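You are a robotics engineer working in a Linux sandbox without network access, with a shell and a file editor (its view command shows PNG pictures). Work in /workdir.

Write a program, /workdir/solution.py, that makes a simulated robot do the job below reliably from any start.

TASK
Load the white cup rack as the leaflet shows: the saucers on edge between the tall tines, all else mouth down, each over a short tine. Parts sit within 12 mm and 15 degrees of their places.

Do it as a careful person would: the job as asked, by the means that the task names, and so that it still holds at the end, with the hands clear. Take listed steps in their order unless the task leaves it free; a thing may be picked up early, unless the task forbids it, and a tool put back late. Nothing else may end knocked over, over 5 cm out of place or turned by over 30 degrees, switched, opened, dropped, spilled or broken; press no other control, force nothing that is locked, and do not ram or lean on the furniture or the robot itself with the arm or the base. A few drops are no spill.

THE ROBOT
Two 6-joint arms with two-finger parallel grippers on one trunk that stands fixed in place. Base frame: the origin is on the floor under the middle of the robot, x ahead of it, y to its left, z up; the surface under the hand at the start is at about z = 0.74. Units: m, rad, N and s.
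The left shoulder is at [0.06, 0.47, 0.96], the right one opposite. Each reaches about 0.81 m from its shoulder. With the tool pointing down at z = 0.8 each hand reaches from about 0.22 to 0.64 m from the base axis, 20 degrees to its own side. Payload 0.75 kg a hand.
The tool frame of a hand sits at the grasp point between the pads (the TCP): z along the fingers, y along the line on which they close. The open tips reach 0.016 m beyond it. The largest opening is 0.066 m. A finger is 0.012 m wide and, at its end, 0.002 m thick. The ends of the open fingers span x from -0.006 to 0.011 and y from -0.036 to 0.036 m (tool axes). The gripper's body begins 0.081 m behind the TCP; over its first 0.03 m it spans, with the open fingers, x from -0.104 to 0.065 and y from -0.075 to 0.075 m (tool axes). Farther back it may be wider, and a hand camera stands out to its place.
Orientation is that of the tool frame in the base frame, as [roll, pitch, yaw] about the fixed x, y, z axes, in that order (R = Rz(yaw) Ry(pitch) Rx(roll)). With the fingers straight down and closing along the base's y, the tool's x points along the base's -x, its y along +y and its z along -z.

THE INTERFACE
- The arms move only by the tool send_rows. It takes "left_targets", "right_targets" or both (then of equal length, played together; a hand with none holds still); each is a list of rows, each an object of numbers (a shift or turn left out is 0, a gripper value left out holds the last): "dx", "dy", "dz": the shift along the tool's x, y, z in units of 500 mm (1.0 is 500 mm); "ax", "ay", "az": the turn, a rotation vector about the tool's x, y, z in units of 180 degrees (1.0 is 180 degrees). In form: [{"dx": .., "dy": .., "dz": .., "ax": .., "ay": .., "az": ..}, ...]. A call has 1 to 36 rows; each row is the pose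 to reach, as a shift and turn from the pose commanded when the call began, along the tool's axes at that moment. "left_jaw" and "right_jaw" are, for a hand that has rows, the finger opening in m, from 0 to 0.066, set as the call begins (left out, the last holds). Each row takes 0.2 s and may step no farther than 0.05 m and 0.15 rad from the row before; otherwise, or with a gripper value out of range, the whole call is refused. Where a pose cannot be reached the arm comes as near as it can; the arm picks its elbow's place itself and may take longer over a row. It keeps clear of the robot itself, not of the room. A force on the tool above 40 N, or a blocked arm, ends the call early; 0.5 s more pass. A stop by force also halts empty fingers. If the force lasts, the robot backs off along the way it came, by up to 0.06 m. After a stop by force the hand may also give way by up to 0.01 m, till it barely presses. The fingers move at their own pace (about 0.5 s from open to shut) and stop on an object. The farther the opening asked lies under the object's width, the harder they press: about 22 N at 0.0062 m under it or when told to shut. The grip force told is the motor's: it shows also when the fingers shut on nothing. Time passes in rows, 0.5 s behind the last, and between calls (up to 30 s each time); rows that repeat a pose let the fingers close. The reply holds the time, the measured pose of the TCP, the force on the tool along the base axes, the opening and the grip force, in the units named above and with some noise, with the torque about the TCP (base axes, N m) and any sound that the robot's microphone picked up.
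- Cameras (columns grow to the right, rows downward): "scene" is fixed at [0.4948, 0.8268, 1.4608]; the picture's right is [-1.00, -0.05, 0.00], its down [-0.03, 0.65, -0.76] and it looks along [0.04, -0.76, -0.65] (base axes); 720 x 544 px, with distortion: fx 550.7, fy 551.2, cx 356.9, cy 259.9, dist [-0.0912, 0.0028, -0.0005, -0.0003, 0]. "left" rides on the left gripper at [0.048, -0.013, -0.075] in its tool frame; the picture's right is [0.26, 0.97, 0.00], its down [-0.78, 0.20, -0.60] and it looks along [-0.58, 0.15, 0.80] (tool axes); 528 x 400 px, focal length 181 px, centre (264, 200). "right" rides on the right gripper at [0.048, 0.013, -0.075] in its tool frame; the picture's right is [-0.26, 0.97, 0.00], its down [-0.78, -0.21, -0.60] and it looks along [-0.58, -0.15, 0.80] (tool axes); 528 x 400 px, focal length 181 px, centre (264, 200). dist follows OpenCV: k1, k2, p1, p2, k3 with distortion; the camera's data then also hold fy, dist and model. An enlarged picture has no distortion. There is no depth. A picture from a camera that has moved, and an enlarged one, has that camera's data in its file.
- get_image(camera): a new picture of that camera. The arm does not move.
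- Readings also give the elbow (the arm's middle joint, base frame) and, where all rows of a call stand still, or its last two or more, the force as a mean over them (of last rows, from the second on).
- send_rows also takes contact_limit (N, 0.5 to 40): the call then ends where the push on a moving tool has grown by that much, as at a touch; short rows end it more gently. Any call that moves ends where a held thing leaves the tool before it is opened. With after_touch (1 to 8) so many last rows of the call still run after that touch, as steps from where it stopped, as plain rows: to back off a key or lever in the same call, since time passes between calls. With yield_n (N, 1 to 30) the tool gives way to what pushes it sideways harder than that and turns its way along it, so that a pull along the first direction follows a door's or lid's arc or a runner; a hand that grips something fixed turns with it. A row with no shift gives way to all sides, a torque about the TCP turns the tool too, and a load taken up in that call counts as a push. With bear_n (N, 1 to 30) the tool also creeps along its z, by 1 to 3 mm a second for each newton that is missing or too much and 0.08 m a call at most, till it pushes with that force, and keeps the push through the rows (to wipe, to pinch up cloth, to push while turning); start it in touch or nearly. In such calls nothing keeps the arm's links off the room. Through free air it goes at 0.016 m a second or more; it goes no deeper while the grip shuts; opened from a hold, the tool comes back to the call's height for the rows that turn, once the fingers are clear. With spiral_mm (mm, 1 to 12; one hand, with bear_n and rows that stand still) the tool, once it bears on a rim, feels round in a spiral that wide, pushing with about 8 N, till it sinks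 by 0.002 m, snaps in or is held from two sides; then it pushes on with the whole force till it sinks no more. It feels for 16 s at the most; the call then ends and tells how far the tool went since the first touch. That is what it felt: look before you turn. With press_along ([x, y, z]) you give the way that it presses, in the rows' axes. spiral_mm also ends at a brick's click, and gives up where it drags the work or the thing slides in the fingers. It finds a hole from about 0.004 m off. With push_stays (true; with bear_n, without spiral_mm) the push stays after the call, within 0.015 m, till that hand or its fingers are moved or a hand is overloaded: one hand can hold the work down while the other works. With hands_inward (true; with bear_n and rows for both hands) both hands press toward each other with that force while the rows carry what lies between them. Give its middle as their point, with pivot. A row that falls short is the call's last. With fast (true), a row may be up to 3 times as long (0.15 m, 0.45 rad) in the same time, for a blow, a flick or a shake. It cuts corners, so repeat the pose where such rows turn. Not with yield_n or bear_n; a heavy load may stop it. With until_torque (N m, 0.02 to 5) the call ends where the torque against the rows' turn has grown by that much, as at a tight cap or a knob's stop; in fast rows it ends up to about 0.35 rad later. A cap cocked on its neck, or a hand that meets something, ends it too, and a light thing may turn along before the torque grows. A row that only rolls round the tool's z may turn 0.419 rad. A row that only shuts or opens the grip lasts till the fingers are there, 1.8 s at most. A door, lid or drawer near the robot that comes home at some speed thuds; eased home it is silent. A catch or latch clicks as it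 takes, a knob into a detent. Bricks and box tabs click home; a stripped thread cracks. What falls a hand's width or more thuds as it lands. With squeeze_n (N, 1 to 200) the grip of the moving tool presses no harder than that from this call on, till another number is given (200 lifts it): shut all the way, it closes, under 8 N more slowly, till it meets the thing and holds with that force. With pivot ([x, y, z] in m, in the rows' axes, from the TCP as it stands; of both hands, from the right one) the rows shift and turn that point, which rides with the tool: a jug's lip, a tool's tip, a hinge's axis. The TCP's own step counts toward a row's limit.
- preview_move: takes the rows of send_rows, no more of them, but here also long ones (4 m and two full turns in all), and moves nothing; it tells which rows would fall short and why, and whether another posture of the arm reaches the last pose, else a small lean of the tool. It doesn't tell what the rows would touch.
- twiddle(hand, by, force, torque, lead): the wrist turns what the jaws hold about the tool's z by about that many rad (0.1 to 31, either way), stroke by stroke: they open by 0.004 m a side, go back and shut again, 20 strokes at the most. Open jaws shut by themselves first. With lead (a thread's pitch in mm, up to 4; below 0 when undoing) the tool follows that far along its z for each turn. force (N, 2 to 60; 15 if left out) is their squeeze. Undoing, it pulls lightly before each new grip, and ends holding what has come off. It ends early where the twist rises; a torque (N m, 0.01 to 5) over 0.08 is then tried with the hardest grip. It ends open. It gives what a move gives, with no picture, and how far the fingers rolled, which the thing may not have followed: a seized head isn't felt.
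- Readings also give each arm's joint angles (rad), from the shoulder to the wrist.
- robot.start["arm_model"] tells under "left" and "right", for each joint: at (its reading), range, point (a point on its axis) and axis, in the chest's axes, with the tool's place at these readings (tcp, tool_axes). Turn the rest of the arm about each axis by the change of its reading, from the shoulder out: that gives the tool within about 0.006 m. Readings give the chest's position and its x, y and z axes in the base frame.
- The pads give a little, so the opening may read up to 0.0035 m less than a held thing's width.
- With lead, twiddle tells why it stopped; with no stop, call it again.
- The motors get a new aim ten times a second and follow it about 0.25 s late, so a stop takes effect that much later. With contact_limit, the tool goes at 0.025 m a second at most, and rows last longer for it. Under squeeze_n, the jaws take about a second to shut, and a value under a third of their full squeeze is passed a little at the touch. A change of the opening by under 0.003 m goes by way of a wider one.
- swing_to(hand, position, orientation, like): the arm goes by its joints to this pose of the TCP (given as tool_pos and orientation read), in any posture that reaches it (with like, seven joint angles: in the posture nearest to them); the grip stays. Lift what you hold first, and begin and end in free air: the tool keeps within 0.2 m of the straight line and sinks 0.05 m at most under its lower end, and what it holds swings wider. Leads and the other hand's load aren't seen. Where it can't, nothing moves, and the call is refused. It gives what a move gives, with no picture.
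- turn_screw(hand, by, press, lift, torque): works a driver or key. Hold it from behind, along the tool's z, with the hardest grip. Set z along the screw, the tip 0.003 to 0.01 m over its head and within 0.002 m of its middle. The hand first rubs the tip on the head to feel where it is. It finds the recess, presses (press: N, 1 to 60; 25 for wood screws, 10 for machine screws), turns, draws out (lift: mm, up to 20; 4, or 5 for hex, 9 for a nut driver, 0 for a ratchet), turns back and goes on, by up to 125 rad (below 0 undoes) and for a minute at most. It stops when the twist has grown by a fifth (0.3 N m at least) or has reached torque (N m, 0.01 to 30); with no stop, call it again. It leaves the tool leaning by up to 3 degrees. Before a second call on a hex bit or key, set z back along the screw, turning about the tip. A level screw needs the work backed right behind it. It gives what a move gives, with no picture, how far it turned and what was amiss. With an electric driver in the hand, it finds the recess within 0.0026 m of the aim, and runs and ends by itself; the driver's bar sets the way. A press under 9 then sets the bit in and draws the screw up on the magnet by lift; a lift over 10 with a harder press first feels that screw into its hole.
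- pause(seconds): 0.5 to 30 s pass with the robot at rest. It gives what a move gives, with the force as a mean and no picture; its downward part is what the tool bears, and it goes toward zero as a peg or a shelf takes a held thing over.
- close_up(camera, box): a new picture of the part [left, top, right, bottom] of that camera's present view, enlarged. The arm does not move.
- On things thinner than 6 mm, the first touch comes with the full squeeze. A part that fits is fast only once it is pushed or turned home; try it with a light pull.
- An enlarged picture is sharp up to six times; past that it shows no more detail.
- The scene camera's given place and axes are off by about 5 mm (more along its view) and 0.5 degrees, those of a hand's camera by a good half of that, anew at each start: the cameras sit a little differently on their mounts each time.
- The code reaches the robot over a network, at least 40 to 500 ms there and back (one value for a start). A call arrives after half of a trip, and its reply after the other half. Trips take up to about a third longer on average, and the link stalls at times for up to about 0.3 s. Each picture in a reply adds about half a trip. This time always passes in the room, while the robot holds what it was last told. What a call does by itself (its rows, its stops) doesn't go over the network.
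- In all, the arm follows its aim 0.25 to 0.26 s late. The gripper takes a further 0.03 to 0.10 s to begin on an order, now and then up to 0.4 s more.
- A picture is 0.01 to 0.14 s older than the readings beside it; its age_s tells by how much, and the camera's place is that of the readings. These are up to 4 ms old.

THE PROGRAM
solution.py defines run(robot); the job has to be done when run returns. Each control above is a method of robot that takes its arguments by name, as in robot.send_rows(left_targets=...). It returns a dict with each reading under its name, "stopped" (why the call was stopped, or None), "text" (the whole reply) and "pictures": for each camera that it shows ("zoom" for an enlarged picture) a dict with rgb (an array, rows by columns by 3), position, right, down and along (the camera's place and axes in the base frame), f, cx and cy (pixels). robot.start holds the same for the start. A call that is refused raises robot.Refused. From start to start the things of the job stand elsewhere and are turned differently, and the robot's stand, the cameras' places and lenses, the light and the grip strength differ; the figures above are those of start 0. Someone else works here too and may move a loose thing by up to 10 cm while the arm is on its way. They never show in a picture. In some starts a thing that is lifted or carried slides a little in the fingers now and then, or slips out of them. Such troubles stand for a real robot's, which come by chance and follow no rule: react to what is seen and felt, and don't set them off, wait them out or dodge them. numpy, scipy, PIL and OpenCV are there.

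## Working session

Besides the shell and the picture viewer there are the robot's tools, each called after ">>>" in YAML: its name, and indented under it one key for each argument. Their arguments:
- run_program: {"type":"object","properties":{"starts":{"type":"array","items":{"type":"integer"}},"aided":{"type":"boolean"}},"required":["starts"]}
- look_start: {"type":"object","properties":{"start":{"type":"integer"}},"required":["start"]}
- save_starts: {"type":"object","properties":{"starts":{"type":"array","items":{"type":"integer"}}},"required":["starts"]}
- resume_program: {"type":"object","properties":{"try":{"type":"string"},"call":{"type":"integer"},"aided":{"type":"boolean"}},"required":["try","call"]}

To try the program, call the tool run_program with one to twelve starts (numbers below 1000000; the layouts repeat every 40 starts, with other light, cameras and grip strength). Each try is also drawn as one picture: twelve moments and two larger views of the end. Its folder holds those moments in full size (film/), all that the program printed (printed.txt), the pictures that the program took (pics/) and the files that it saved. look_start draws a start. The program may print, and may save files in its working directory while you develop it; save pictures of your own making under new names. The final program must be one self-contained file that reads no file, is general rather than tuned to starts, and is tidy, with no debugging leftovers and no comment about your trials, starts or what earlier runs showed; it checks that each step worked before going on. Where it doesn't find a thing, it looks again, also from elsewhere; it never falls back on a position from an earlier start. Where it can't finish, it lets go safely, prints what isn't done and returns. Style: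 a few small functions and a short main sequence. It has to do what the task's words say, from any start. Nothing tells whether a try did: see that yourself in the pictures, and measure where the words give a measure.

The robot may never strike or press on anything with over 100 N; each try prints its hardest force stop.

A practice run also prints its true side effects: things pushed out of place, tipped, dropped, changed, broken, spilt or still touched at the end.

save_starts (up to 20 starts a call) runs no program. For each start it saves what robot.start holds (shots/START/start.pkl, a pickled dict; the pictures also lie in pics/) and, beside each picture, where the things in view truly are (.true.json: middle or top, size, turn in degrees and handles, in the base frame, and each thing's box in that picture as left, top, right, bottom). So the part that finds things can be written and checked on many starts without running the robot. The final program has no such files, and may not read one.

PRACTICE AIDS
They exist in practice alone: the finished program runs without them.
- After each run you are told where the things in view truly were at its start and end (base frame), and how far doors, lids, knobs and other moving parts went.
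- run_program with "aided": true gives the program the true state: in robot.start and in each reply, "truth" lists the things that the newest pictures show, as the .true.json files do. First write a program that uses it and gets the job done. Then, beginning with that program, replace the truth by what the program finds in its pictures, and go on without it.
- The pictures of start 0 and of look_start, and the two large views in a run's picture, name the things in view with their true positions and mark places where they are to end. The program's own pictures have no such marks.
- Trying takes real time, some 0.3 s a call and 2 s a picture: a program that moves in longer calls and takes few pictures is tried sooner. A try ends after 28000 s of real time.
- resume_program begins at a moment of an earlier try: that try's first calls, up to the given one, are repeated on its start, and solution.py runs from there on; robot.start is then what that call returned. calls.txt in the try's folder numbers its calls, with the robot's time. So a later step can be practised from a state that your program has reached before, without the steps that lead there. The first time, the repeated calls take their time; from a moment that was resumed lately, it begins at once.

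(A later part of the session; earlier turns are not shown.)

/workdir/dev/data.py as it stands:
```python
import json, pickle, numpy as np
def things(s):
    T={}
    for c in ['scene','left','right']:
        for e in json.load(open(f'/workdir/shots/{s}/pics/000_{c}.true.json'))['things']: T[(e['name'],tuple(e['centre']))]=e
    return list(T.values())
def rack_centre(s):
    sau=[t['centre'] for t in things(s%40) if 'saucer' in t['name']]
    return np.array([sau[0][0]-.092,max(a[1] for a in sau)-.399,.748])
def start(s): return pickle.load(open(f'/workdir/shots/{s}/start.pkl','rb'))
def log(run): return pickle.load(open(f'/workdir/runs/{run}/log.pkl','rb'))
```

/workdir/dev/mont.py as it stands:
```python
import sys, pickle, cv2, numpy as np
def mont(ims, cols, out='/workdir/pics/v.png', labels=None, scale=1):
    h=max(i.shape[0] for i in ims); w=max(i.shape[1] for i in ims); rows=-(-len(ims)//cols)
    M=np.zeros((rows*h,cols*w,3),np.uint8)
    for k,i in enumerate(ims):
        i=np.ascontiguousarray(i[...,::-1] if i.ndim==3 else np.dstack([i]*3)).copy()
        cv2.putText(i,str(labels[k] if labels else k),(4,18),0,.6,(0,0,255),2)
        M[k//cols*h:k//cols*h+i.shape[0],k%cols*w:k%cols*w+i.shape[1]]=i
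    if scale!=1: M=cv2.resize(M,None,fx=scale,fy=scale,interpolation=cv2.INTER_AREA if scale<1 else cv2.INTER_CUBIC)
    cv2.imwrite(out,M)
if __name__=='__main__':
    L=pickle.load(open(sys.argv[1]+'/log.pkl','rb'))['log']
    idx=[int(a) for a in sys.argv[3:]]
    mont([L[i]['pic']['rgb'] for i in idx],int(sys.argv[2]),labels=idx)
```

>>> run_program:
  starts: [1,2,5,7,14,24,33,3]
  aided: true

```text
start 1: the program ran to its end; ended at 3176 s after 1235 calls; force stops 3, the hardest at 40 N; side effects: none; picture: runs/020_start1/film.png
truly, at the start (base frame, m): espresso saucer middle [0.52, 0.399, 0.808], turned -90.0 degrees; espresso saucer middle [0.52, 0.353, 0.808], turned -90.0 degrees; espresso saucer middle [0.52, 0.307, 0.808], turned -90.0 degrees; espresso saucer middle [0.52, 0.261, 0.808], turned -90.0 degrees; espresso cup middle [0.405, 0.38, 0.775], turned -90.0 degrees; espresso cup middle [0.405, 0.285, 0.775], turned -90.0 degrees; espresso cup middle [0.313, 0.38, 0.775], turned -90.0 degrees; espresso cup middle [0.313, 0.285, 0.775], turned -90.0 degrees; shot glass middle [0.604, -0.433, 0.778], turned -67.0 degrees; shot glass middle [0.498, -0.509, 0.76], turned 13.0 degrees; shot glass middle [0.567, -0.246, 0.778], turned 74.0 degrees; shot glass middle [0.701, -0.287, 0.77], turned -108.0 degrees; egg cup middle [0.388, -0.28, 0.77], turned -90.0 degrees; egg cup middle [0.388, -0.372, 0.77], turned -90.0 degrees; egg cup middle [0.307, -0.263, 0.77], turned -86.0 degrees; egg cup middle [0.316, -0.366, 0.77], turned -5.0 degrees
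truly, at the end (base frame, m): espresso saucer middle [0.504, 0.014, 0.817], turned -3.0 degrees; espresso saucer middle [0.504, 0.059, 0.817], turned 0.0 degrees; espresso saucer middle [0.504, 0.104, 0.817], turned 1.0 degrees; espresso saucer middle [0.504, 0.149, 0.818], turned 0.0 degrees; espresso cup middle [0.331, 0.142, 0.783], turned 106.0 degrees; espresso cup middle [0.398, 0.053, 0.783], turned 2.0 degrees; espresso cup middle [0.33, 0.054, 0.783], turned 175.0 degrees; espresso cup middle [0.398, 0.143, 0.783], turned 157.0 degrees; shot glass middle [0.53, -0.141, 0.786], turned 101.0 degrees; shot glass middle [0.531, -0.065, 0.786], turned -124.0 degrees; shot glass middle [0.567, -0.246, 0.778], turned 74.0 degrees; shot glass middle [0.461, -0.067, 0.786], turned 40.0 degrees; egg cup middle [0.398, -0.141, 0.778], turned -22.0 degrees; egg cup middle [0.329, -0.063, 0.778], turned 4.0 degrees; egg cup middle [0.331, -0.141, 0.778], turned 147.0 degrees; egg cup middle [0.396, -0.064, 0.778], turned -135.0 degrees

start 2: the program ran to its end; ended at 2209 s after 841 calls; force stops 0; side effects: none; picture: runs/020_start2/film.png
truly, at the start (base frame, m): espresso saucer middle [0.62, 0.299, 0.808], turned -90.0 degrees; espresso saucer middle [0.62, 0.253, 0.808], turned -90.0 degrees; espresso saucer middle [0.62, 0.207, 0.808], turned -90.0 degrees; espresso saucer middle [0.62, 0.161, 0.808], turned -90.0 degrees; espresso cup middle [0.505, 0.28, 0.775], turned -90.0 degrees; espresso cup middle [0.505, 0.185, 0.775], turned -90.0 degrees; espresso cup middle [0.413, 0.28, 0.775], turned -90.0 degrees; espresso cup middle [0.413, 0.185, 0.775], turned -90.0 degrees; shot glass middle [0.781, -0.527, 0.76], turned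 93.0 degrees; shot glass middle [0.624, -0.395, 0.778], turned 48.0 degrees; shot glass middle [0.436, -0.601, 0.77], turned -53.0 degrees; shot glass middle [0.586, -0.502, 0.778], turned 31.0 degrees; egg cup middle [0.488, -0.38, 0.77], turned -90.0 degrees; egg cup middle [0.478, -0.465, 0.77], turned 102.0 degrees; egg cup middle [0.424, -0.379, 0.77], turned -7.0 degrees; egg cup middle [0.406, -0.472, 0.77], turned -90.0 degrees
truly, at the end (base frame, m): espresso saucer middle [0.604, -0.086, 0.817], turned 0.0 degrees; espresso saucer middle [0.604, -0.041, 0.818], turned 0.0 degrees; espresso saucer middle [0.604, 0.004, 0.817], turned 0.0 degrees; espresso saucer middle [0.604, 0.049, 0.817], turned -3.0 degrees; espresso cup middle [0.429, 0.04, 0.783], turned -175.0 degrees; espresso cup middle [0.431, -0.047, 0.783], turned 139.0 degrees; espresso cup middle [0.497, 0.04, 0.783], turned -149.0 degrees; espresso cup middle [0.495, -0.047, 0.783], turned 136.0 degrees; shot glass middle [0.563, -0.165, 0.786], turned -110.0 degrees; shot glass middle [0.564, -0.241, 0.786], turned -6.0 degrees; shot glass middle [0.63, -0.163, 0.786], turned 139.0 degrees; shot glass middle [0.627, -0.24, 0.786], turned 3.0 degrees; egg cup middle [0.432, -0.166, 0.778], turned 97.0 degrees; egg cup middle [0.499, -0.241, 0.778], turned -143.0 degrees; egg cup middle [0.432, -0.241, 0.778], turned 86.0 degrees; egg cup middle [0.497, -0.164, 0.778], turned 112.0 degrees

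start 5: the program ran to its end; ended at 2107 s after 850 calls; force stops 0; side effects: none; picture: runs/020_start5/film.png
truly, at the start (base frame, m): espresso saucer middle [0.62, 0.449, 0.808], turned -90.0 degrees; espresso saucer middle [0.62, 0.403, 0.808], turned -90.0 degrees; espresso saucer middle [0.62, 0.357, 0.808], turned -90.0 degrees; espresso saucer middle [0.62, 0.311, 0.808], turned -90.0 degrees; espresso cup middle [0.505, 0.43, 0.775], turned -90.0 degrees; espresso cup middle [0.505, 0.335, 0.775], turned -90.0 degrees; espresso cup middle [0.413, 0.43, 0.775], turned -90.0 degrees; espresso cup middle [0.418, 0.342, 0.775], turned -37.0 degrees; shot glass middle [0.691, -0.288, 0.778], turned 159.0 degrees; shot glass middle [0.346, -0.446, 0.76], turned 165.0 degrees; shot glass middle [0.555, -0.381, 0.778], turned -160.0 degrees; shot glass middle [0.715, -0.458, 0.76], turned 18.0 degrees; egg cup middle [0.502, -0.234, 0.77], turned -38.0 degrees; egg cup middle [0.495, -0.311, 0.77], turned 100.0 degrees; egg cup middle [0.407, -0.214, 0.77], turned -130.0 degrees; egg cup middle [0.406, -0.322, 0.77], turned -90.0 degrees
truly, at the end (base frame, m): espresso saucer middle [0.604, 0.063, 0.817], turned -3.0 degrees; espresso saucer middle [0.604, 0.109, 0.817], turned -1.0 degrees; espresso saucer middle [0.604, 0.154, 0.817], turned -5.0 degrees; espresso saucer middle [0.604, 0.199, 0.817], turned -11.0 degrees; espresso cup middle [0.497, 0.102, 0.783], turned -151.0 degrees; espresso cup middle [0.498, 0.193, 0.783], turned 12.0 degrees; espresso cup middle [0.43, 0.192, 0.783], turned 114.0 degrees; espresso cup middle [0.431, 0.104, 0.783], turned 3.0 degrees; shot glass middle [0.564, -0.015, 0.786], turned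 125.0 degrees; shot glass middle [0.564, -0.092, 0.786], turned 94.0 degrees; shot glass middle [0.63, -0.092, 0.786], turned -148.0 degrees; shot glass middle [0.629, -0.016, 0.786], turned -24.0 degrees; egg cup middle [0.432, -0.014, 0.778], turned -32.0 degrees; egg cup middle [0.428, -0.093, 0.778], turned 70.0 degrees; egg cup middle [0.499, -0.017, 0.778], turned 8.0 degrees; egg cup middle [0.498, -0.093, 0.778], turned -60.0 degrees

start 7: the program ran to its end; ended at 2271 s after 870 calls; force stops 0; side effects: none; picture: runs/020_start7/film.png
truly, at the start (base frame, m): espresso saucer middle [0.52, 0.349, 0.808], turned -90.0 degrees; espresso saucer middle [0.52, 0.303, 0.808], turned -90.0 degrees; espresso saucer middle [0.52, 0.257, 0.808], turned -90.0 degrees; espresso saucer middle [0.52, 0.211, 0.808], turned -90.0 degrees; espresso cup middle [0.405, 0.33, 0.775], turned -90.0 degrees; espresso cup middle [0.405, 0.235, 0.775], turned -90.0 degrees; espresso cup middle [0.313, 0.33, 0.775], turned -90.0 degrees; espresso cup middle [0.329, 0.232, 0.775], turned -109.0 degrees; shot glass middle [0.503, -0.302, 0.778], turned -48.0 degrees; shot glass middle [0.716, -0.429, 0.77], turned -167.0 degrees; shot glass middle [0.453, -0.534, 0.76], turned -23.0 degrees; shot glass middle [0.296, -0.53, 0.77], turned -70.0 degrees; egg cup middle [0.388, -0.33, 0.77], turned -90.0 degrees; egg cup middle [0.396, -0.439, 0.77], turned -91.0 degrees; egg cup middle [0.306, -0.33, 0.77], turned -90.0 degrees; egg cup middle [0.306, -0.422, 0.77], turned -90.0 degrees
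truly, at the end (base frame, m): espresso saucer middle [0.504, 0.099, 0.818], turned -1.0 degrees; espresso saucer middle [0.504, 0.054, 0.817], turned -2.0 degrees; espresso saucer middle [0.504, -0.036, 0.818], turned -1.0 degrees; espresso saucer middle [0.504, 0.009, 0.817], turned -9.0 degrees; espresso cup middle [0.396, 0.001, 0.783], turned -4.0 degrees; espresso cup middle [0.395, 0.091, 0.783], turned -153.0 degrees; espresso cup middle [0.329, 0.093, 0.783], turned 179.0 degrees; espresso cup middle [0.33, 0.003, 0.783], turned 142.0 degrees; shot glass middle [0.463, -0.113, 0.786], turned 105.0 degrees; shot glass middle [0.466, -0.192, 0.786], turned -141.0 degrees; shot glass middle [0.531, -0.117, 0.786], turned -114.0 degrees; shot glass middle [0.53, -0.189, 0.786], turned -110.0 degrees; egg cup middle [0.329, -0.116, 0.778], turned -42.0 degrees; egg cup middle [0.399, -0.191, 0.778], turned -148.0 degrees; egg cup middle [0.33, -0.191, 0.778], turned -67.0 degrees; egg cup middle [0.397, -0.115, 0.778], turned -52.0 degrees

start 14: the program ran to its end; ended at 2147 s after 844 calls; force stops 0; side effects: none; picture: runs/020_start14/film.png
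truly, at the start (base frame, m): espresso saucer middle [0.62, 0.299, 0.808], turned -90.0 degrees; espresso saucer middle [0.62, 0.253, 0.808], turned -90.0 degrees; espresso saucer middle [0.62, 0.207, 0.808], turned -90.0 degrees; espresso saucer middle [0.62, 0.161, 0.808], turned -90.0 degrees; espresso cup middle [0.505, 0.28, 0.775], turned -90.0 degrees; espresso cup middle [0.505, 0.185, 0.775], turned -90.0 degrees; espresso cup middle [0.413, 0.28, 0.775], turned -90.0 degrees; espresso cup middle [0.413, 0.185, 0.775], turned -90.0 degrees; shot glass middle [0.635, -0.339, 0.778], turned -81.0 degrees; shot glass middle [0.469, -0.53, 0.778], turned -179.0 degrees; shot glass middle [0.673, -0.605, 0.76], turned -132.0 degrees; shot glass middle [0.635, -0.414, 0.778], turned 73.0 degrees; egg cup middle [0.488, -0.38, 0.77], turned -90.0 degrees; egg cup middle [0.502, -0.457, 0.77], turned -66.0 degrees; egg cup middle [0.406, -0.38, 0.77], turned -90.0 degrees; egg cup middle [0.406, -0.472, 0.77], turned -90.0 degrees
truly, at the end (base frame, m): espresso saucer middle [0.604, -0.087, 0.817], turned -1.0 degrees; espresso saucer middle [0.604, -0.041, 0.817], turned 0.0 degrees; espresso saucer middle [0.604, 0.004, 0.817], turned 0.0 degrees; espresso saucer middle [0.604, 0.049, 0.817], turned -4.0 degrees; espresso cup middle [0.497, -0.048, 0.783], turned 156.0 degrees; espresso cup middle [0.43, -0.047, 0.783], turned 144.0 degrees; espresso cup middle [0.43, 0.042, 0.783], turned 180.0 degrees; espresso cup middle [0.497, 0.041, 0.783], turned -178.0 degrees; shot glass middle [0.563, -0.241, 0.786], turned -2.0 degrees; shot glass middle [0.565, -0.166, 0.786], turned 61.0 degrees; shot glass middle [0.631, -0.164, 0.786], turned 41.0 degrees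; shot glass middle [0.629, -0.242, 0.786], turned 3.0 degrees; egg cup middle [0.434, -0.166, 0.778], turned 77.0 degrees; egg cup middle [0.431, -0.241, 0.778], turned 109.0 degrees; egg cup middle [0.498, -0.242, 0.778], turned -110.0 degrees; egg cup middle [0.498, -0.165, 0.778], turned 78.0 degrees

start 24: the program ran to its end; ended at 2396 s after 1000 calls; force stops 0; side effects: none; picture: runs/020_start24/film.png
truly, at the start (base frame, m): espresso saucer middle [0.67, 0.399, 0.808], turned -90.0 degrees; espresso saucer middle [0.67, 0.353, 0.808], turned -90.0 degrees; espresso saucer middle [0.67, 0.307, 0.808], turned -90.0 degrees; espresso saucer middle [0.67, 0.261, 0.808], turned -90.0 degrees; espresso cup middle [0.555, 0.38, 0.775], turned -90.0 degrees; espresso cup middle [0.555, 0.285, 0.775], turned -90.0 degrees; espresso cup middle [0.486, 0.377, 0.775], turned -92.0 degrees; espresso cup middle [0.463, 0.285, 0.775], turned -90.0 degrees; shot glass middle [0.699, -0.322, 0.778], turned -165.0 degrees; shot glass middle [0.623, -0.275, 0.778], turned -90.0 degrees; shot glass middle [0.529, -0.468, 0.77], turned -93.0 degrees; egg cup middle [0.535, -0.264, 0.77], turned 156.0 degrees; egg cup middle [0.533, -0.389, 0.77], turned 14.0 degrees; egg cup middle [0.439, -0.258, 0.77], turned 149.0 degrees; egg cup middle [0.45, -0.386, 0.77], turned -121.0 degrees; cup rack middle [0.578, 0.0, 0.793], turned -90.0 degrees
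truly, at the end (base frame, m): espresso saucer middle [0.654, 0.014, 0.817], turned -180.0 degrees; espresso saucer middle [0.654, 0.148, 0.817], turned -4.0 degrees; espresso saucer middle [0.654, 0.103, 0.817], turned -2.0 degrees; espresso saucer middle [0.67, 0.261, 0.808], turned -90.0 degrees; espresso cup middle [0.549, 0.053, 0.783], turned -121.0 degrees; espresso cup middle [0.546, 0.143, 0.783], turned -175.0 degrees; espresso cup middle [0.479, 0.141, 0.783], turned -167.0 degrees; espresso cup middle [0.48, 0.053, 0.783], turned 179.0 degrees; shot glass middle [0.613, -0.142, 0.786], turned -151.0 degrees; shot glass middle [0.68, -0.064, 0.786], turned -132.0 degrees; shot glass middle [0.615, -0.065, 0.786], turned -122.0 degrees; shot glass middle [0.679, -0.142, 0.786], turned -159.0 degrees; egg cup middle [0.545, -0.066, 0.778], turned 79.0 degrees; egg cup middle [0.548, -0.142, 0.778], turned 138.0 degrees; egg cup middle [0.481, -0.143, 0.778], turned -176.0 degrees; egg cup middle [0.481, -0.065, 0.778], turned -83.0 degrees

start 33: the program ran to its end; ended at 1880 s after 775 calls; force stops 0; side effects: none; picture: runs/020_start33/film.png
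truly, at the start (base frame, m): espresso saucer middle [0.62, 0.449, 0.808], turned -90.0 degrees; espresso saucer middle [0.62, 0.403, 0.808], turned -90.0 degrees; espresso saucer middle [0.62, 0.357, 0.808], turned -90.0 degrees; espresso saucer middle [0.62, 0.311, 0.808], turned -90.0 degrees; espresso cup middle [0.505, 0.43, 0.775], turned -90.0 degrees; espresso cup middle [0.518, 0.327, 0.775], turned 2.0 degrees; espresso cup middle [0.413, 0.43, 0.775], turned -90.0 degrees; espresso cup middle [0.413, 0.335, 0.775], turned -90.0 degrees; shot glass middle [0.777, -0.323, 0.76], turned 80.0 degrees; shot glass middle [0.643, -0.378, 0.778], turned -52.0 degrees; shot glass middle [0.596, -0.182, 0.778], turned -22.0 degrees; shot glass middle [0.401, -0.429, 0.77], turned -69.0 degrees; egg cup middle [0.488, -0.23, 0.77], turned -90.0 degrees; egg cup middle [0.488, -0.322, 0.77], turned -90.0 degrees; egg cup middle [0.406, -0.23, 0.77], turned -90.0 degrees; egg cup middle [0.388, -0.341, 0.77], turned 112.0 degrees
truly, at the end (base frame, m): espresso saucer middle [0.604, 0.064, 0.817], turned 0.0 degrees; espresso saucer middle [0.604, 0.109, 0.817], turned -3.0 degrees; espresso saucer middle [0.604, 0.199, 0.817], turned -16.0 degrees; espresso saucer middle [0.604, 0.154, 0.817], turned -3.0 degrees; espresso cup middle [0.498, 0.103, 0.783], turned -129.0 degrees; espresso cup middle [0.497, 0.192, 0.783], turned -158.0 degrees; espresso cup middle [0.43, 0.197, 0.783], turned -106.0 degrees; espresso cup middle [0.429, 0.103, 0.783], turned 38.0 degrees; shot glass middle [0.629, -0.015, 0.786], turned -73.0 degrees; shot glass middle [0.562, -0.014, 0.786], turned -32.0 degrees; shot glass middle [0.563, -0.092, 0.786], turned 134.0 degrees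; shot glass middle [0.629, -0.092, 0.786], turned 142.0 degrees; egg cup middle [0.495, -0.013, 0.778], turned 23.0 degrees; egg cup middle [0.497, -0.093, 0.778], turned -42.0 degrees; egg cup middle [0.429, -0.094, 0.778], turned 73.0 degrees; egg cup middle [0.431, -0.013, 0.778], turned 161.0 degrees

start 3: the program ran to its end; ended at 2134 s after 874 calls; force stops 0; side effects: none; picture: runs/020_start3/film.png
truly, at the start (base frame, m): espresso saucer middle [0.62, 0.349, 0.808], turned -90.0 degrees; espresso saucer middle [0.62, 0.303, 0.808], turned -90.0 degrees; espresso saucer middle [0.62, 0.257, 0.808], turned -90.0 degrees; espresso saucer middle [0.62, 0.211, 0.808], turned -90.0 degrees; espresso cup middle [0.505, 0.33, 0.775], turned -90.0 degrees; espresso cup middle [0.505, 0.235, 0.775], turned -90.0 degrees; espresso cup middle [0.413, 0.33, 0.775], turned -90.0 degrees; espresso cup middle [0.413, 0.235, 0.775], turned -90.0 degrees; shot glass middle [0.675, -0.431, 0.778], turned -1.0 degrees; shot glass middle [0.48, -0.549, 0.76], turned 16.0 degrees; shot glass middle [0.674, -0.544, 0.77], turned -20.0 degrees; shot glass middle [0.562, -0.465, 0.778], turned 93.0 degrees; egg cup middle [0.488, -0.33, 0.77], turned -90.0 degrees; egg cup middle [0.488, -0.422, 0.77], turned -90.0 degrees; egg cup middle [0.393, -0.328, 0.77], turned 110.0 degrees; egg cup middle [0.413, -0.413, 0.77], turned -139.0 degrees
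truly, at the end (base frame, m): espresso saucer middle [0.604, 0.009, 0.817], turned 2.0 degrees; espresso saucer middle [0.604, -0.036, 0.817], turned 1.0 degrees; espresso saucer middle [0.604, 0.098, 0.817], turned -2.0 degrees; espresso saucer middle [0.604, 0.054, 0.817], turned -1.0 degrees; espresso cup middle [0.496, 0.004, 0.783], turned -170.0 degrees; espresso cup middle [0.497, 0.092, 0.783], turned 0.0 degrees; espresso cup middle [0.43, 0.004, 0.783], turned 154.0 degrees; espresso cup middle [0.43, 0.09, 0.783], turned -137.0 degrees; shot glass middle [0.562, -0.193, 0.786], turned 118.0 degrees; shot glass middle [0.63, -0.118, 0.786], turned -120.0 degrees; shot glass middle [0.563, -0.113, 0.786], turned 18.0 degrees; shot glass middle [0.629, -0.193, 0.786], turned -46.0 degrees; egg cup middle [0.496, -0.192, 0.778], turned 176.0 degrees; egg cup middle [0.496, -0.115, 0.778], turned -46.0 degrees; egg cup middle [0.43, -0.191, 0.778], turned -145.0 degrees; egg cup middle [0.429, -0.115, 0.778], turned 17.0 degrees
```

```bash
cd /workdir && export OMP_NUM_THREADS=1 OPENBLAS_NUM_THREADS=1; cat dev/sumr.py; python3 dev/sumr.py 020 | cut -c1-220 | head -230
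```

```text
"""events of runs: python3 dev/sumr.py 016 [starts]"""
import sys,glob,re
runs=sorted(glob.glob('/workdir/runs/%s_start*'%sys.argv[1]),key=lambda r:int(r.split('start')[1]))
for r in runs:
    if sys.argv[2:] and r.split('start')[1] not in sys.argv[2:]: continue
    print('---',r.split('/')[-1]); head=''; last=''
    for l in open(r+'/out.txt'):
        l=l.rstrip(); b=l[5:].strip()
        if b.startswith('==== load'): head=re.sub(r'\s+',' ',l); continue
        if b.startswith('check'):
            m=re.search(r'moved \[(.*?)\]',b); v=[float(x) for x in m.group(1).split()]
            e=re.search(r'true-est \[(.*?)\]',b); e=[float(x) for x in e.group(1).split()] if e else [0]
            if max(map(abs,v[:3]))<7 and max(map(abs,e))<6.5: continue
        elif b.startswith(('scan','refined','before closing','closed','handover','put','rack','verified','letting go')): continue
        if b.startswith('MOVED') and 'glass' in b and 'tools at' in b and False: continue
        if head: print(head); head=''
        if b!=last: print(re.sub(r'\s+',' ',l)[:170])
        last=b
--- 020_start1
 183 ==== load espresso cup [-33. 53.5 35. ] t 399
 200 the right arm did not finish a move: stopped in row 19 (right hand): the force on the tool passed its limit at 40 N (the readings are from after the stop) (hand on t
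 230 ==== load espresso cup [-33. 141.5 35. ] t 529
 261 approach missed [-2.1 -2.2 -5.3] [ -3.1 -4.1 -25.5 -1.6 0.8 0.4] force [7.2, 15.0, 1.3] q2 0.41
 261 something is in the right hand's way
 266 the right arm did not finish a move: stopped in row 3 (right hand): the force on the tool passed its limit at 40 N (the readings are from after the stop); the comman
 450 ==== load shot glass [ 99. -65. 38.] t 1092
 474 TEXT ['stopped in row 7 (right hand): the held thing left the tool; the commanded pose is now the measured one']
 474 MOVED shot glass [ 68. -600. 12.] tilt 85 tools at [1066, 95]
 474 the right arm did not finish a move: stopped in row 7 (right hand): the held thing left the tool; the commanded pose is now the measured one
 498 the right camera finds no place to look from
 668 ==== load shot glass [ 33. -142. 38.] t 1688
 674 the shot glass is not where it was
 818 ==== load egg cup [-33. -65. 30.] t 2118
 844 the right arm did not finish a move: out of reach
 971 ==== load egg cup [ -99. -142. 30.] t 2505
 978 MOVED egg cup [-131. -333. 22.] tilt 0 tools at [787, 109]
 979 the egg cup has been moved
1044 ==== inspect t 2683
1064 ==== load shot glass [ 33. -142. 38.] t 2730
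1068 the shot glass is not where it was
1215 ==== inspect t 3129
1235 not done: a place for one shot glass is not filled
1235 end t 3176 cpu 715 rss 297 wall 2720
--- 020_start2
 58 ==== load saucer [74.3 12.5 69. ] t 149
 70 MOVED grey work board [-0. 0. 38.] tilt 0 tools at [410, 466]
 76 check left w 2.7 moved [14. -1.4 21.4 1.6 4.4 -7.2] r61 z8.0 slant 15 lean -13 fit 0.36 true-est [-2.2 -4.4 -3.4](tool) tilt true 92 est 96 yaw -50
 100 ==== load saucer [74.3 57.5 69. ] t 268
 117 check left w 2.7 moved [16.7 -4. 21.8 2.9 8.7 -5.9] r63 z8.5 slant 16 lean -14 fit 0.36 true-est [-4.3 -4.1 -3.1](tool) tilt true 92 est 95 yaw -51
 137 approach missed [ -8.7 -14.2 -32.8] [ -4.8 -12.3 -43.5 -3.9 3.3 0.1] force [18.0, 11.7, 0.2] q2 0.33
 137 something is in the right hand's way
 149 approach missed [-10.4 -16.7 -41.8] [-10.9 5.2 -23.1 -0.6 1.9 0.7] force [8.0, 6.0, 3.0] q2 0.32
 149 something is in the right hand's way
 256 ==== load espresso cup [-33. 53.5 35. ] t 627
 262 MOVED espresso cup [-38. 408. 27.] tilt 0 tools at [89, 785]
 264 the espresso cup has been moved
 540 ==== load shot glass [ 33. -65. 38.] t 1389
 546 MOVED leaflet [361. 22. 125.] tilt 0 tools at [781, 449]
 766 ==== load egg cup [ -99. -142. 30.] t 2018
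 808 check right w 39.5 moved [ 8.5 1.2 4.8 -6.4 2.4 1.6] phi 166 h -9 off 9.3 fit 0.66 true-est [-0.4 -1.4 -2.3](tool) tilt true 175 est 174 yaw 82
 822 ==== inspect t 2168
 841 end t 2209 cpu 297 rss 296 wall 1987
--- 020_start3
 112 ==== load saucer [74.3 57.5 69. ] t 277
 129 the right arm has no free way
 802 ==== load egg cup [ -99. -142. 30.] t 1947
 843 check right w 41.7 moved [-2.4 0.5 -9.9 -3.2 1.8 0.2] phi 164 h -1 off 3.9 fit 0.67 true-est [ 1.1 -0.6 -0.4](tool) tilt true 176 est 176 yaw -144
 854 ==== inspect t 2088
 874 end t 2134 cpu 285 rss 297 wall 1881
--- 020_start5
 265 ==== load espresso cup [-99. 53.5 35. ] t 623
 305 check left w 50.0 moved [-7.4 0.5 -0.4 0.6 5.6 0.8] phi 174 h -8 off 7.4 fit 0.44 true-est [ 0.3 -0.6 -1. ](tool) tilt true 176 est 174 yaw 3
 363 ==== load shot glass [ 99. -65. 38.] t 871
 385 MOVED shot glass [ 187. -512. 12.] tilt 85 tools at [1007, 27]
 404 ==== load shot glass [ 99. -142. 38.] t 978
 447 approach missed [-13.8 -7.4 -38.9] [-12.9 -8.7 -41.1 -3. 5.1 -0.1] force [-1.9, -1.2, 2.7] q2 0.33
 447 something is in the right hand's way
 456 check right w 36.2 moved [ -2.9 1.6 8.4 -0.3 -25.3 -1.2] phi 175 h -15 off 7.2 fit 0.53 true-est [ 1.1 -0.4 -0.6](tool) tilt true 157 est 161 yaw -156
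 507 ==== load shot glass [ 33. -65. 38.] t 1252
 536 check left w 37.3 moved [-7.1 -0.2 1.9 1.8 -0.9 -0.8] phi 135 h -9 off 3.4 fit 0.66 true-est [-1.1 1. -0.2](tool) tilt true 180 est 179 yaw 124
 549 ==== load shot glass [ 33. -142. 38.] t 1351
 584 the shot glass is not where it was
 773 ==== load egg cup [ -99. -142. 30.] t 1925
 830 ==== inspect t 2063
 850 end t 2107 cpu 352 rss 297 wall 1902
--- 020_start7
 196 ==== load espresso cup [-33. 53.5 35. ] t 448
 213 the right arm did not finish a move: out of reach
 406 ==== load shot glass [ 99. -142. 38.] t 1004
 449 check right w 35.4 moved [ 2.1 -0.9 7.8 7.8 1. -6.3] phi 172 h -22 off 4.7 fit 0.58 true-est [-2.5 1.2 -2.7](tool) tilt true 172 est 172 yaw -104
 709 ==== load egg cup [ -99. -142. 30.] t 1828
 738 the right arm has no free way
 787 MOVED egg cup [-42. 390. 21.] tilt 83 tools at [9, 801]
 789 ==== inspect t 2077
 809 ==== load egg cup [ -99. -142. 30.] t 2123
 850 ==== inspect t 2224
 870 end t 2271 cpu 358 rss 296 wall 2052
--- 020_start14
 107 ==== load saucer [74.3 57.5 69. ] t 290
 137 approach missed [-1.5 0.7 -4. ] [-0.1 -0.2 4.7 0.2 -0.3 -0.1] force [-6.4, -4.6, -8.7] q2 0.67
 189 ==== load saucer [ 74.3 147.5 69. ] t 482
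 215 approach missed [1.4 0.4 1.5] [-1.9 -0.3 -4.3 0.2 0.5 0.2] force [1.3, -1.5, 1.7] q2 0.61
 267 ==== load espresso cup [-33. 141.5 35. ] t 656
 273 MOVED espresso cup [-55. 361. 27.] tilt 0 tools at [102, 733]
 274 MOVED espresso cup [-43. 357. 27.] tilt 0 tools at [91, 732]
 275 the espresso cup has been moved
 511 ==== load shot glass [ 33. -65. 38.] t 1284
 553 check right w 39.4 moved [ 3.9 0.1 -10.3 -2.1 -8.2 1.8] phi 173 h -4 off 6.5 fit 0.60 true-est [-1.1 0.7 0. ](tool) tilt true 172 est 172 yaw 60
 720 ==== load egg cup [-99. -65. 30.] t 1826
 760 check right w 41.1 moved [ 8. 1.7 -5.4 -0.5 0.2 3.7] phi 179 h -4 off 9.5 fit 0.53 true-est [-1.8 -0.7 1.4](tool) tilt true 177 est 179 yaw 74
 771 ==== load egg cup [ -99. -142. 30.] t 1958
 825 ==== inspect t 2106
 844 end t 2147 cpu 284 rss 294 wall 1886
--- 020_start24
 63 ==== load saucer [74.3 12.5 69. ] t 149
 75 MOVED grey work board [-0. 0. 38.] tilt 0 tools at [410, 560]
 109 ==== load saucer [74.3 57.5 69. ] t 274
 114 the saucer cannot be reached
 287 ==== load espresso cup [-33. 141.5 35. ] t 670
 303 check left w 50.3 moved [-5.3 3.6 8. 1.3 -8.4 -0.4] phi 9 h 11 off 5.0 fit 0.38 true-est [ 5.1 -2.4 -4.3](tool) tilt true 89 est 91 yaw 0
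 436 ==== load shot glass [ 99. -65. 38.] t 1007
 456 MOVED shot glass [-117. -527. 22.] tilt 0 tools at [990, 127]
 457 the shot glass has been moved
 520 approach missed [ 1.1 -0.7 -4.5] [ 2.3 -1.4 3.7 -0.5 0.2 -0.2] force [-15.9, -12.0, -3.0] q2 0.46
 832 ==== load egg cup [ -99. -142. 30.] t 1984
 887 ==== inspect t 2123
 907 ==== load saucer [74.3 57.5 69. ] t 2169
 911 the saucer cannot be reached
 980 ==== inspect t 2348
1000 not done: a place for one saucer is not filled
1000 end t 2396 cpu 360 rss 294 wall 2027
--- 020_start33
 309 ==== load espresso cup [-99. 141.5 35. ] t 725
 337 the left arm has no free way
 370 ==== load shot glass [ 99. -65. 38.] t 872
 395 TEXT ['stopped in row 7 (right hand): the held thing left the tool; the commanded pose is now the measured one']
 395 MOVED shot glass [ 257. -379. 12.] tilt 84 tools at [929, 82]
 395 the right arm did not finish a move: stopped in row 7 (right hand): the held thing left the tool; the commanded pose is now the measured one
 703 ==== load egg cup [ -99. -142. 30.] t 1705
 755 ==== inspect t 1837
 775 end t 1880 cpu 318 rss 294 wall 1782
```

```bash
cd /workdir && export OMP_NUM_THREADS=1 OPENBLAS_NUM_THREADS=1; cat dev/t45.py dev/lib.py dev/show.py; awk '$1>=183 && $1<=285' runs/020_start1/out.txt | cut -c1-200
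```

```text
exec(open('/workdir/dev/lib.py').read())
trace(sys.argv[1],int(sys.argv[2]),int(sys.argv[3]),sys.argv[4],sys.argv[5])
import glob, sys, pickle, numpy as np
sys.path.insert(0,'/workdir/dev')
for f in sorted(glob.glob('/workdir/src/[1-9]*.py')): exec(compile(open(f).read(),f,'exec'))
import data
from mont import mont
np.set_printoptions(precision=4, suppress=True, linewidth=200)
def diff(A, B): return np.r_[(B[:3, 3] - A[:3, 3]) * 1000, np.degrees(turn_of(B[:3, :3] @ A[:3, :3].T))].round(1)
class Fake:
    def __init__(s,start): s.start=start
def dots(im,px,col=(255,0,0),r=1):
    for u in px.reshape(-1,2):
        if np.abs(u).max()<5000: cv2.circle(im,tuple(np.round(u).astype(int).tolist()),r,col,-1)
    return im
def pics(run):
    """(index, picture) of a recorded run"""
    D=data.log(run); return D,[(i,list(o['pictures'].values())[0]) for i,(n,k,o) in enumerate(D['log']) if o.get('pictures')]
def arms_of(D):
    A={a.side:a for a in both_arms(Fake(D['start']))}
    for s,a in A.items(): a.offset,a.mount,a.told_mount=D['keep']['cal'][s]
    return A
def views_of(run):
    """D, arms, list of (side, tag, calibrated view)"""
    D=data.log(run); A=arms_of(D); out=[]
    for i,(side,tag) in D['keep']['tags'].items():
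        v=View(list(D['log'][i][2]['pictures'].values())[0]); v.pose=A[side].camera(v); out.append((side,tag,v))
    return D,A,out
def fix_of(D):
    s=[t['centre'] for t in D['start']['truth'] if 'saucer' in t['name']]
    return D['keep']['rack']@inverse(pose(np.eye(3),[s[0][0]-.090,max(t[1] for t in s)-.399,MAT]))
KINDS_BY={'espresso saucer':SAUCER,'espresso cup':CUP,'shot glass':GLASS,'egg cup':EGG_CUP}
def draw(v,kind,P,col=(255,0,255),im=None,hid=True):
    if im is None:
        im=v.rgb.copy()
        if hid: im[v.hidden]=im[v.hidden]//2+np.uint8([0,0,60])
    dots(im,Outline(v,kind.hull[24:] if kind is SAUCER else kind.hull,P[None],.002).pixels,col,1)
    if kind is SAUCER: dots(im,v.project(apply(P,kind.well)),(255,255,0),1)
    return im
def truths(D):
    T={}
    for o in [D['start']]+[o for n,k,o in D['log']]:
        for t in o.get('truth') or []: T.setdefault((t['name'],tuple(np.round(t['centre'],2))),t)
    return list(T.values())
def own_mask(v,arm,w=OPEN):
    T=v.pose@inverse(arm.mount); v.hide([apply(T,f) for f in gripper(w)[:3]])
def picture(run,n):
    calls=[int(l.split()[0]) for l in open('/workdir/runs/%s/calls.txt'%run) if 'get_image' in l or 'close_up' in l]
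    F=sorted((f for f in glob.glob('/workdir/runs/%s/pics/*.png'%run) if '/000_' not in f),key=lambda f:int(f.split('/')[-1].split('_')[0]))
    return cv2.imread(F[calls.index(n)-len(calls)])[...,::-1].copy()
def fit_of(run,D,n,tag=None):
    e=[f for f in D['keep']['fits'] if f[0]==n and tag in (None,f[1])][-1]; views=[]
    for k,P,f,c,h in e[3]:
        v=View.__new__(View); v.rgb=picture(run,k); v.pose=v.told=P; v.focal=f; v.centre=c; v.layers={}; v.n=k
        v.hidden=np.unpackbits(h)[:v.rgb.shape[0]*v.rgb.shape[1]].reshape(v.rgb.shape[:2])>0; views.append(v)
    return views,KINDS[e[2]],e[4]
def trace(run,a,b,side,name):
    D=data.log(run); A=arms_of(D)[side]; fix=D['keep']['fix']; rk=inverse(D['keep']['rack'])
    for n in range(a,b+1):
        nm,k,o=D['log'][n-1]
        if side+'_joint angles' in o: A.read(o)
        T=A.pose; c=[t for t in o.get('truth') or [] if name in t['name']]
        s=''
        if c:
            t=min(c,key=lambda t:length(apply(fix,t['centre'])-T[:3,3])); p=apply(fix,t['centre']); s='thing %s in tool %s tilt %d yaw %d'%((1000*apply(rk,p)).round(1),(1000*apply(inverse(T),p)).round(1),t['tilt'],t['yaw'])
        print(n,nm[:4],'%.1f'%o.get('t',0),'tcp',(1000*apply(rk,T[:3,3])).round(1),'w%.1f'%(1000*A.width),o.get(side+'_force',''),s,{a:b for a,b in k.items() if 'jaw' in a} or '')

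def true_at(D,n,kind,p):
    for k in range(n,max(n-6,0),-1):
        c=[t for t in D['log'][k-1][2].get('truth') or [] if t['name'].endswith(kind.name)]
        if c:
            t=min(c,key=lambda t:length(apply(D['keep']['fix'],t['centre'])-p)); return apply(D['keep']['fix'],t['centre']),t
    return None,None
def cases(runs,kinds,tags):
    """logged fits: (label, D, n, views, kind, poses, arms at that time)"""
    for r in sorted(sum((glob.glob('/workdir/runs/%s'%(a if 'start' in a else a+'_start*')) for a in runs),[])):
        run=r.split('/')[-1]; D=data.log(run); A=arms_of(D)
        for f in D['keep']['fits']:
            if f[1] in tags and KINDS[f[2]] in kinds:
                o=next(D['log'][k][2] for k in range(f[0]-1,0,-1) if 'left_width' in D['log'][k][2])
                for a in A.values(): a.read(o)
                views,kind,poses=fit_of(run,D,f[0],f[1]); yield '%s:%d'%(run.replace('start',''),f[0]),D,f[0],views,kind,poses,A
"""show fits: show.py run:n[:tag] ..."""
exec(open('/workdir/dev/lib.py').read())
def true_at(D,n,kind,p):
    for k in range(n,max(n-6,0),-1):
        c=[t for t in D['log'][k-1][2].get('truth') or [] if t['name'].endswith(kind.name)]
        if c:
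            t=min(c,key=lambda t:length(apply(D['keep']['fix'],t['centre'])-p)); return apply(D['keep']['fix'],t['centre']),t
    return None,None
if __name__=='__main__':
    ims=[];lab=[];Ds={}
    for a in sys.argv[1:]:
        run,n,*tag=a.split(':'); run=run.replace('_','_start'); D=Ds.setdefault(run,None) or data.log(run); Ds[run]=D
        views,kind,poses=fit_of(run,D,int(n),*tag)
        for v in views:
            im=None
            for P in poses[-1:] if len(poses)==2 and tag!=['scan'] else poses: im=draw(v,kind,P,im=im)
            if im is None: im=v.rgb.copy()
            if len(poses):
                p,t=true_at(D,int(n),kind,poses[-1][:3,3])
                if p is not None: dots(im,v.project(p),(255,0,0),3); dots(im,v.project(poses[-1][:3,3]),(255,0,255),2)
            ims.append(cv2.resize(im,(495,375))); lab.append(a)
    mont(ims,4 if len(ims)>6 else 2 if len(ims)<5 else 3,labels=lab)
 183   verified aucer [-0.4  0.5 -0.3  0.2  4.8 -1.2] fit 0.41 true-est [0.1 1.  1.3] tilt true 90 est 90 yaw 0
 183 ==== load espresso cup [-33.   53.5  35. ] t 399
 188 scan o cup [-23. 284.  28.] 0.59 t3; o cup [-24. 380.  27.] 0.52 t1; o cup [-116.  285.   28.] 0.59 t1;
 191   refined [-0.7  0.2  0.   0.  -0.   3.4] fit 0.54 true-est [-1.3  0.3 -0.6] tilt true 0 est 3 yaw -90
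 192   before closing left true-est [ 1.3 -0.3  0.5](tool) tilt true 0 est 3 yaw -90
 193   closed left w 51.8 phi 0 h 1 off 0.3 tool tilt 2 true-est [ 1.3 -0.4  0.5](tool) tilt true 0 est 3 yaw -90
 194  handover
 199   check left w 51.8 moved [-1.7 -0.8  0.5 -1.4  0.9 -2. ] phi 2 h 1 off 0.8 fit 0.48 true-est [0.2 1.2 0.4](tool) tilt true 91 est 91 yaw -84
 200 the right arm did not finish a move: stopped in row 19 (right hand): the force on the tool passed its limit at 40 N (the readings are from after the stop) (hand on the robot's body); the commande
 205  handover
 209   check left w 51.8 moved [0.7 2.5 0.6 0.5 1.7 1.2] phi 3 h 1 off 0.2 fit 0.45 true-est [ 1.2 -0.1 -0.3](tool) tilt true 91 est 92 yaw -61
 213   before closing right true-est [ 2.2  2.6 -1.5](tool) tilt true 92 est 92 yaw -56
 214   closed right w 52.8 phi 164 h 2 off 1.8 tool tilt 74 true-est [ 2.7  1.6 -1.6](tool) tilt true 92 est 92 yaw -61
 217  put
 221   check right w 52.7 moved [ 0.   1.3 -3.7  0.6 -2.   0.6] phi 166 h 6 off 3.1 fit 0.46 true-est [-1.3  0.7 -1.7](tool) tilt true 178 est 178 yaw 1
 226   letting go true-est [0.9 0.2 0.1] tilt true 179 est 180 yaw 2
 230   verified o cup [ 0.9 -1.2 -2.3 -0.1  0.6  3.1] fit 0.61 true-est [0.1 0.7 2.3] tilt true 180 est 179 yaw 2
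 230 ==== load espresso cup [-33.  141.5  35. ] t 529
 235 scan o cup [-24. 380.  27.] 0.52 t1; o cup [-115.  380.   27.] 0.53 t0; o cup [-115.  286.   28.] 0.58 t3;
 238   refined [-1.6  0.6  0.   0.  -0.   3.8] fit 0.60 true-est [-0.9 -1.9 -0.7] tilt true 0 est 3 yaw -90
 240   before closing left true-est [-0.7 -1.9  0.6](tool) tilt true 0 est 3 yaw -90
 241   closed left w 51.0 phi 1 h 2 off 0.2 tool tilt 4 true-est [-0.7 -1.3  0.7](tool) tilt true 0 est 4 yaw -90
 242  handover
 246   check left w 51.0 moved [-2.9  0.3  1.8  6.3  2.   2.8] phi 7 h 3 off 2.9 fit 0.57 true-est [ 0.7 -1.5 -0.6](tool) tilt true 73 est 77 yaw -3
 249   before closing right true-est [ 0.7  0.  -0.2](tool) tilt true 73 est 77 yaw -3
 250   closed right w 51.8 phi 150 h -8 off 0.1 tool tilt 74 true-est [ 0.9  0.2 -0.4](tool) tilt true 73 est 77 yaw -3
 253  put
 259   check right w 51.8 moved [-2.3 -0.1 -1.9  3.1 -1.6  4.5] phi 151 h -6 off 0.4 fit 0.53 true-est [-0.8 -0.8 -0.8](tool) tilt true 176 est 179 yaw 176
 261     approach missed [-2.1 -2.2 -5.3] [ -3.1  -4.1 -25.5  -1.6   0.8   0.4] force [7.2, 15.0, 1.3] q2 0.41
 261 something is in the right hand's way
 266 the right arm did not finish a move: stopped in row 3 (right hand): the force on the tool passed its limit at 40 N (the readings are from after the stop); the commanded pose is now the measured o
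 271 the right arm did not finish a move: stopped in row 3 (right hand): the force on the tool passed its limit at 40 N (the readings are from after the stop); the commanded pose is now the measured o
 277  put
 281   check right w 51.5 moved [-1.5 -1.4 -2.5  0.3 -3.8  0.2] phi 155 h -5 off 0.1 fit 0.61 true-est [-0.5  0.  -1.2](tool) tilt true 175 est 176 yaw 180
 281  handover
```

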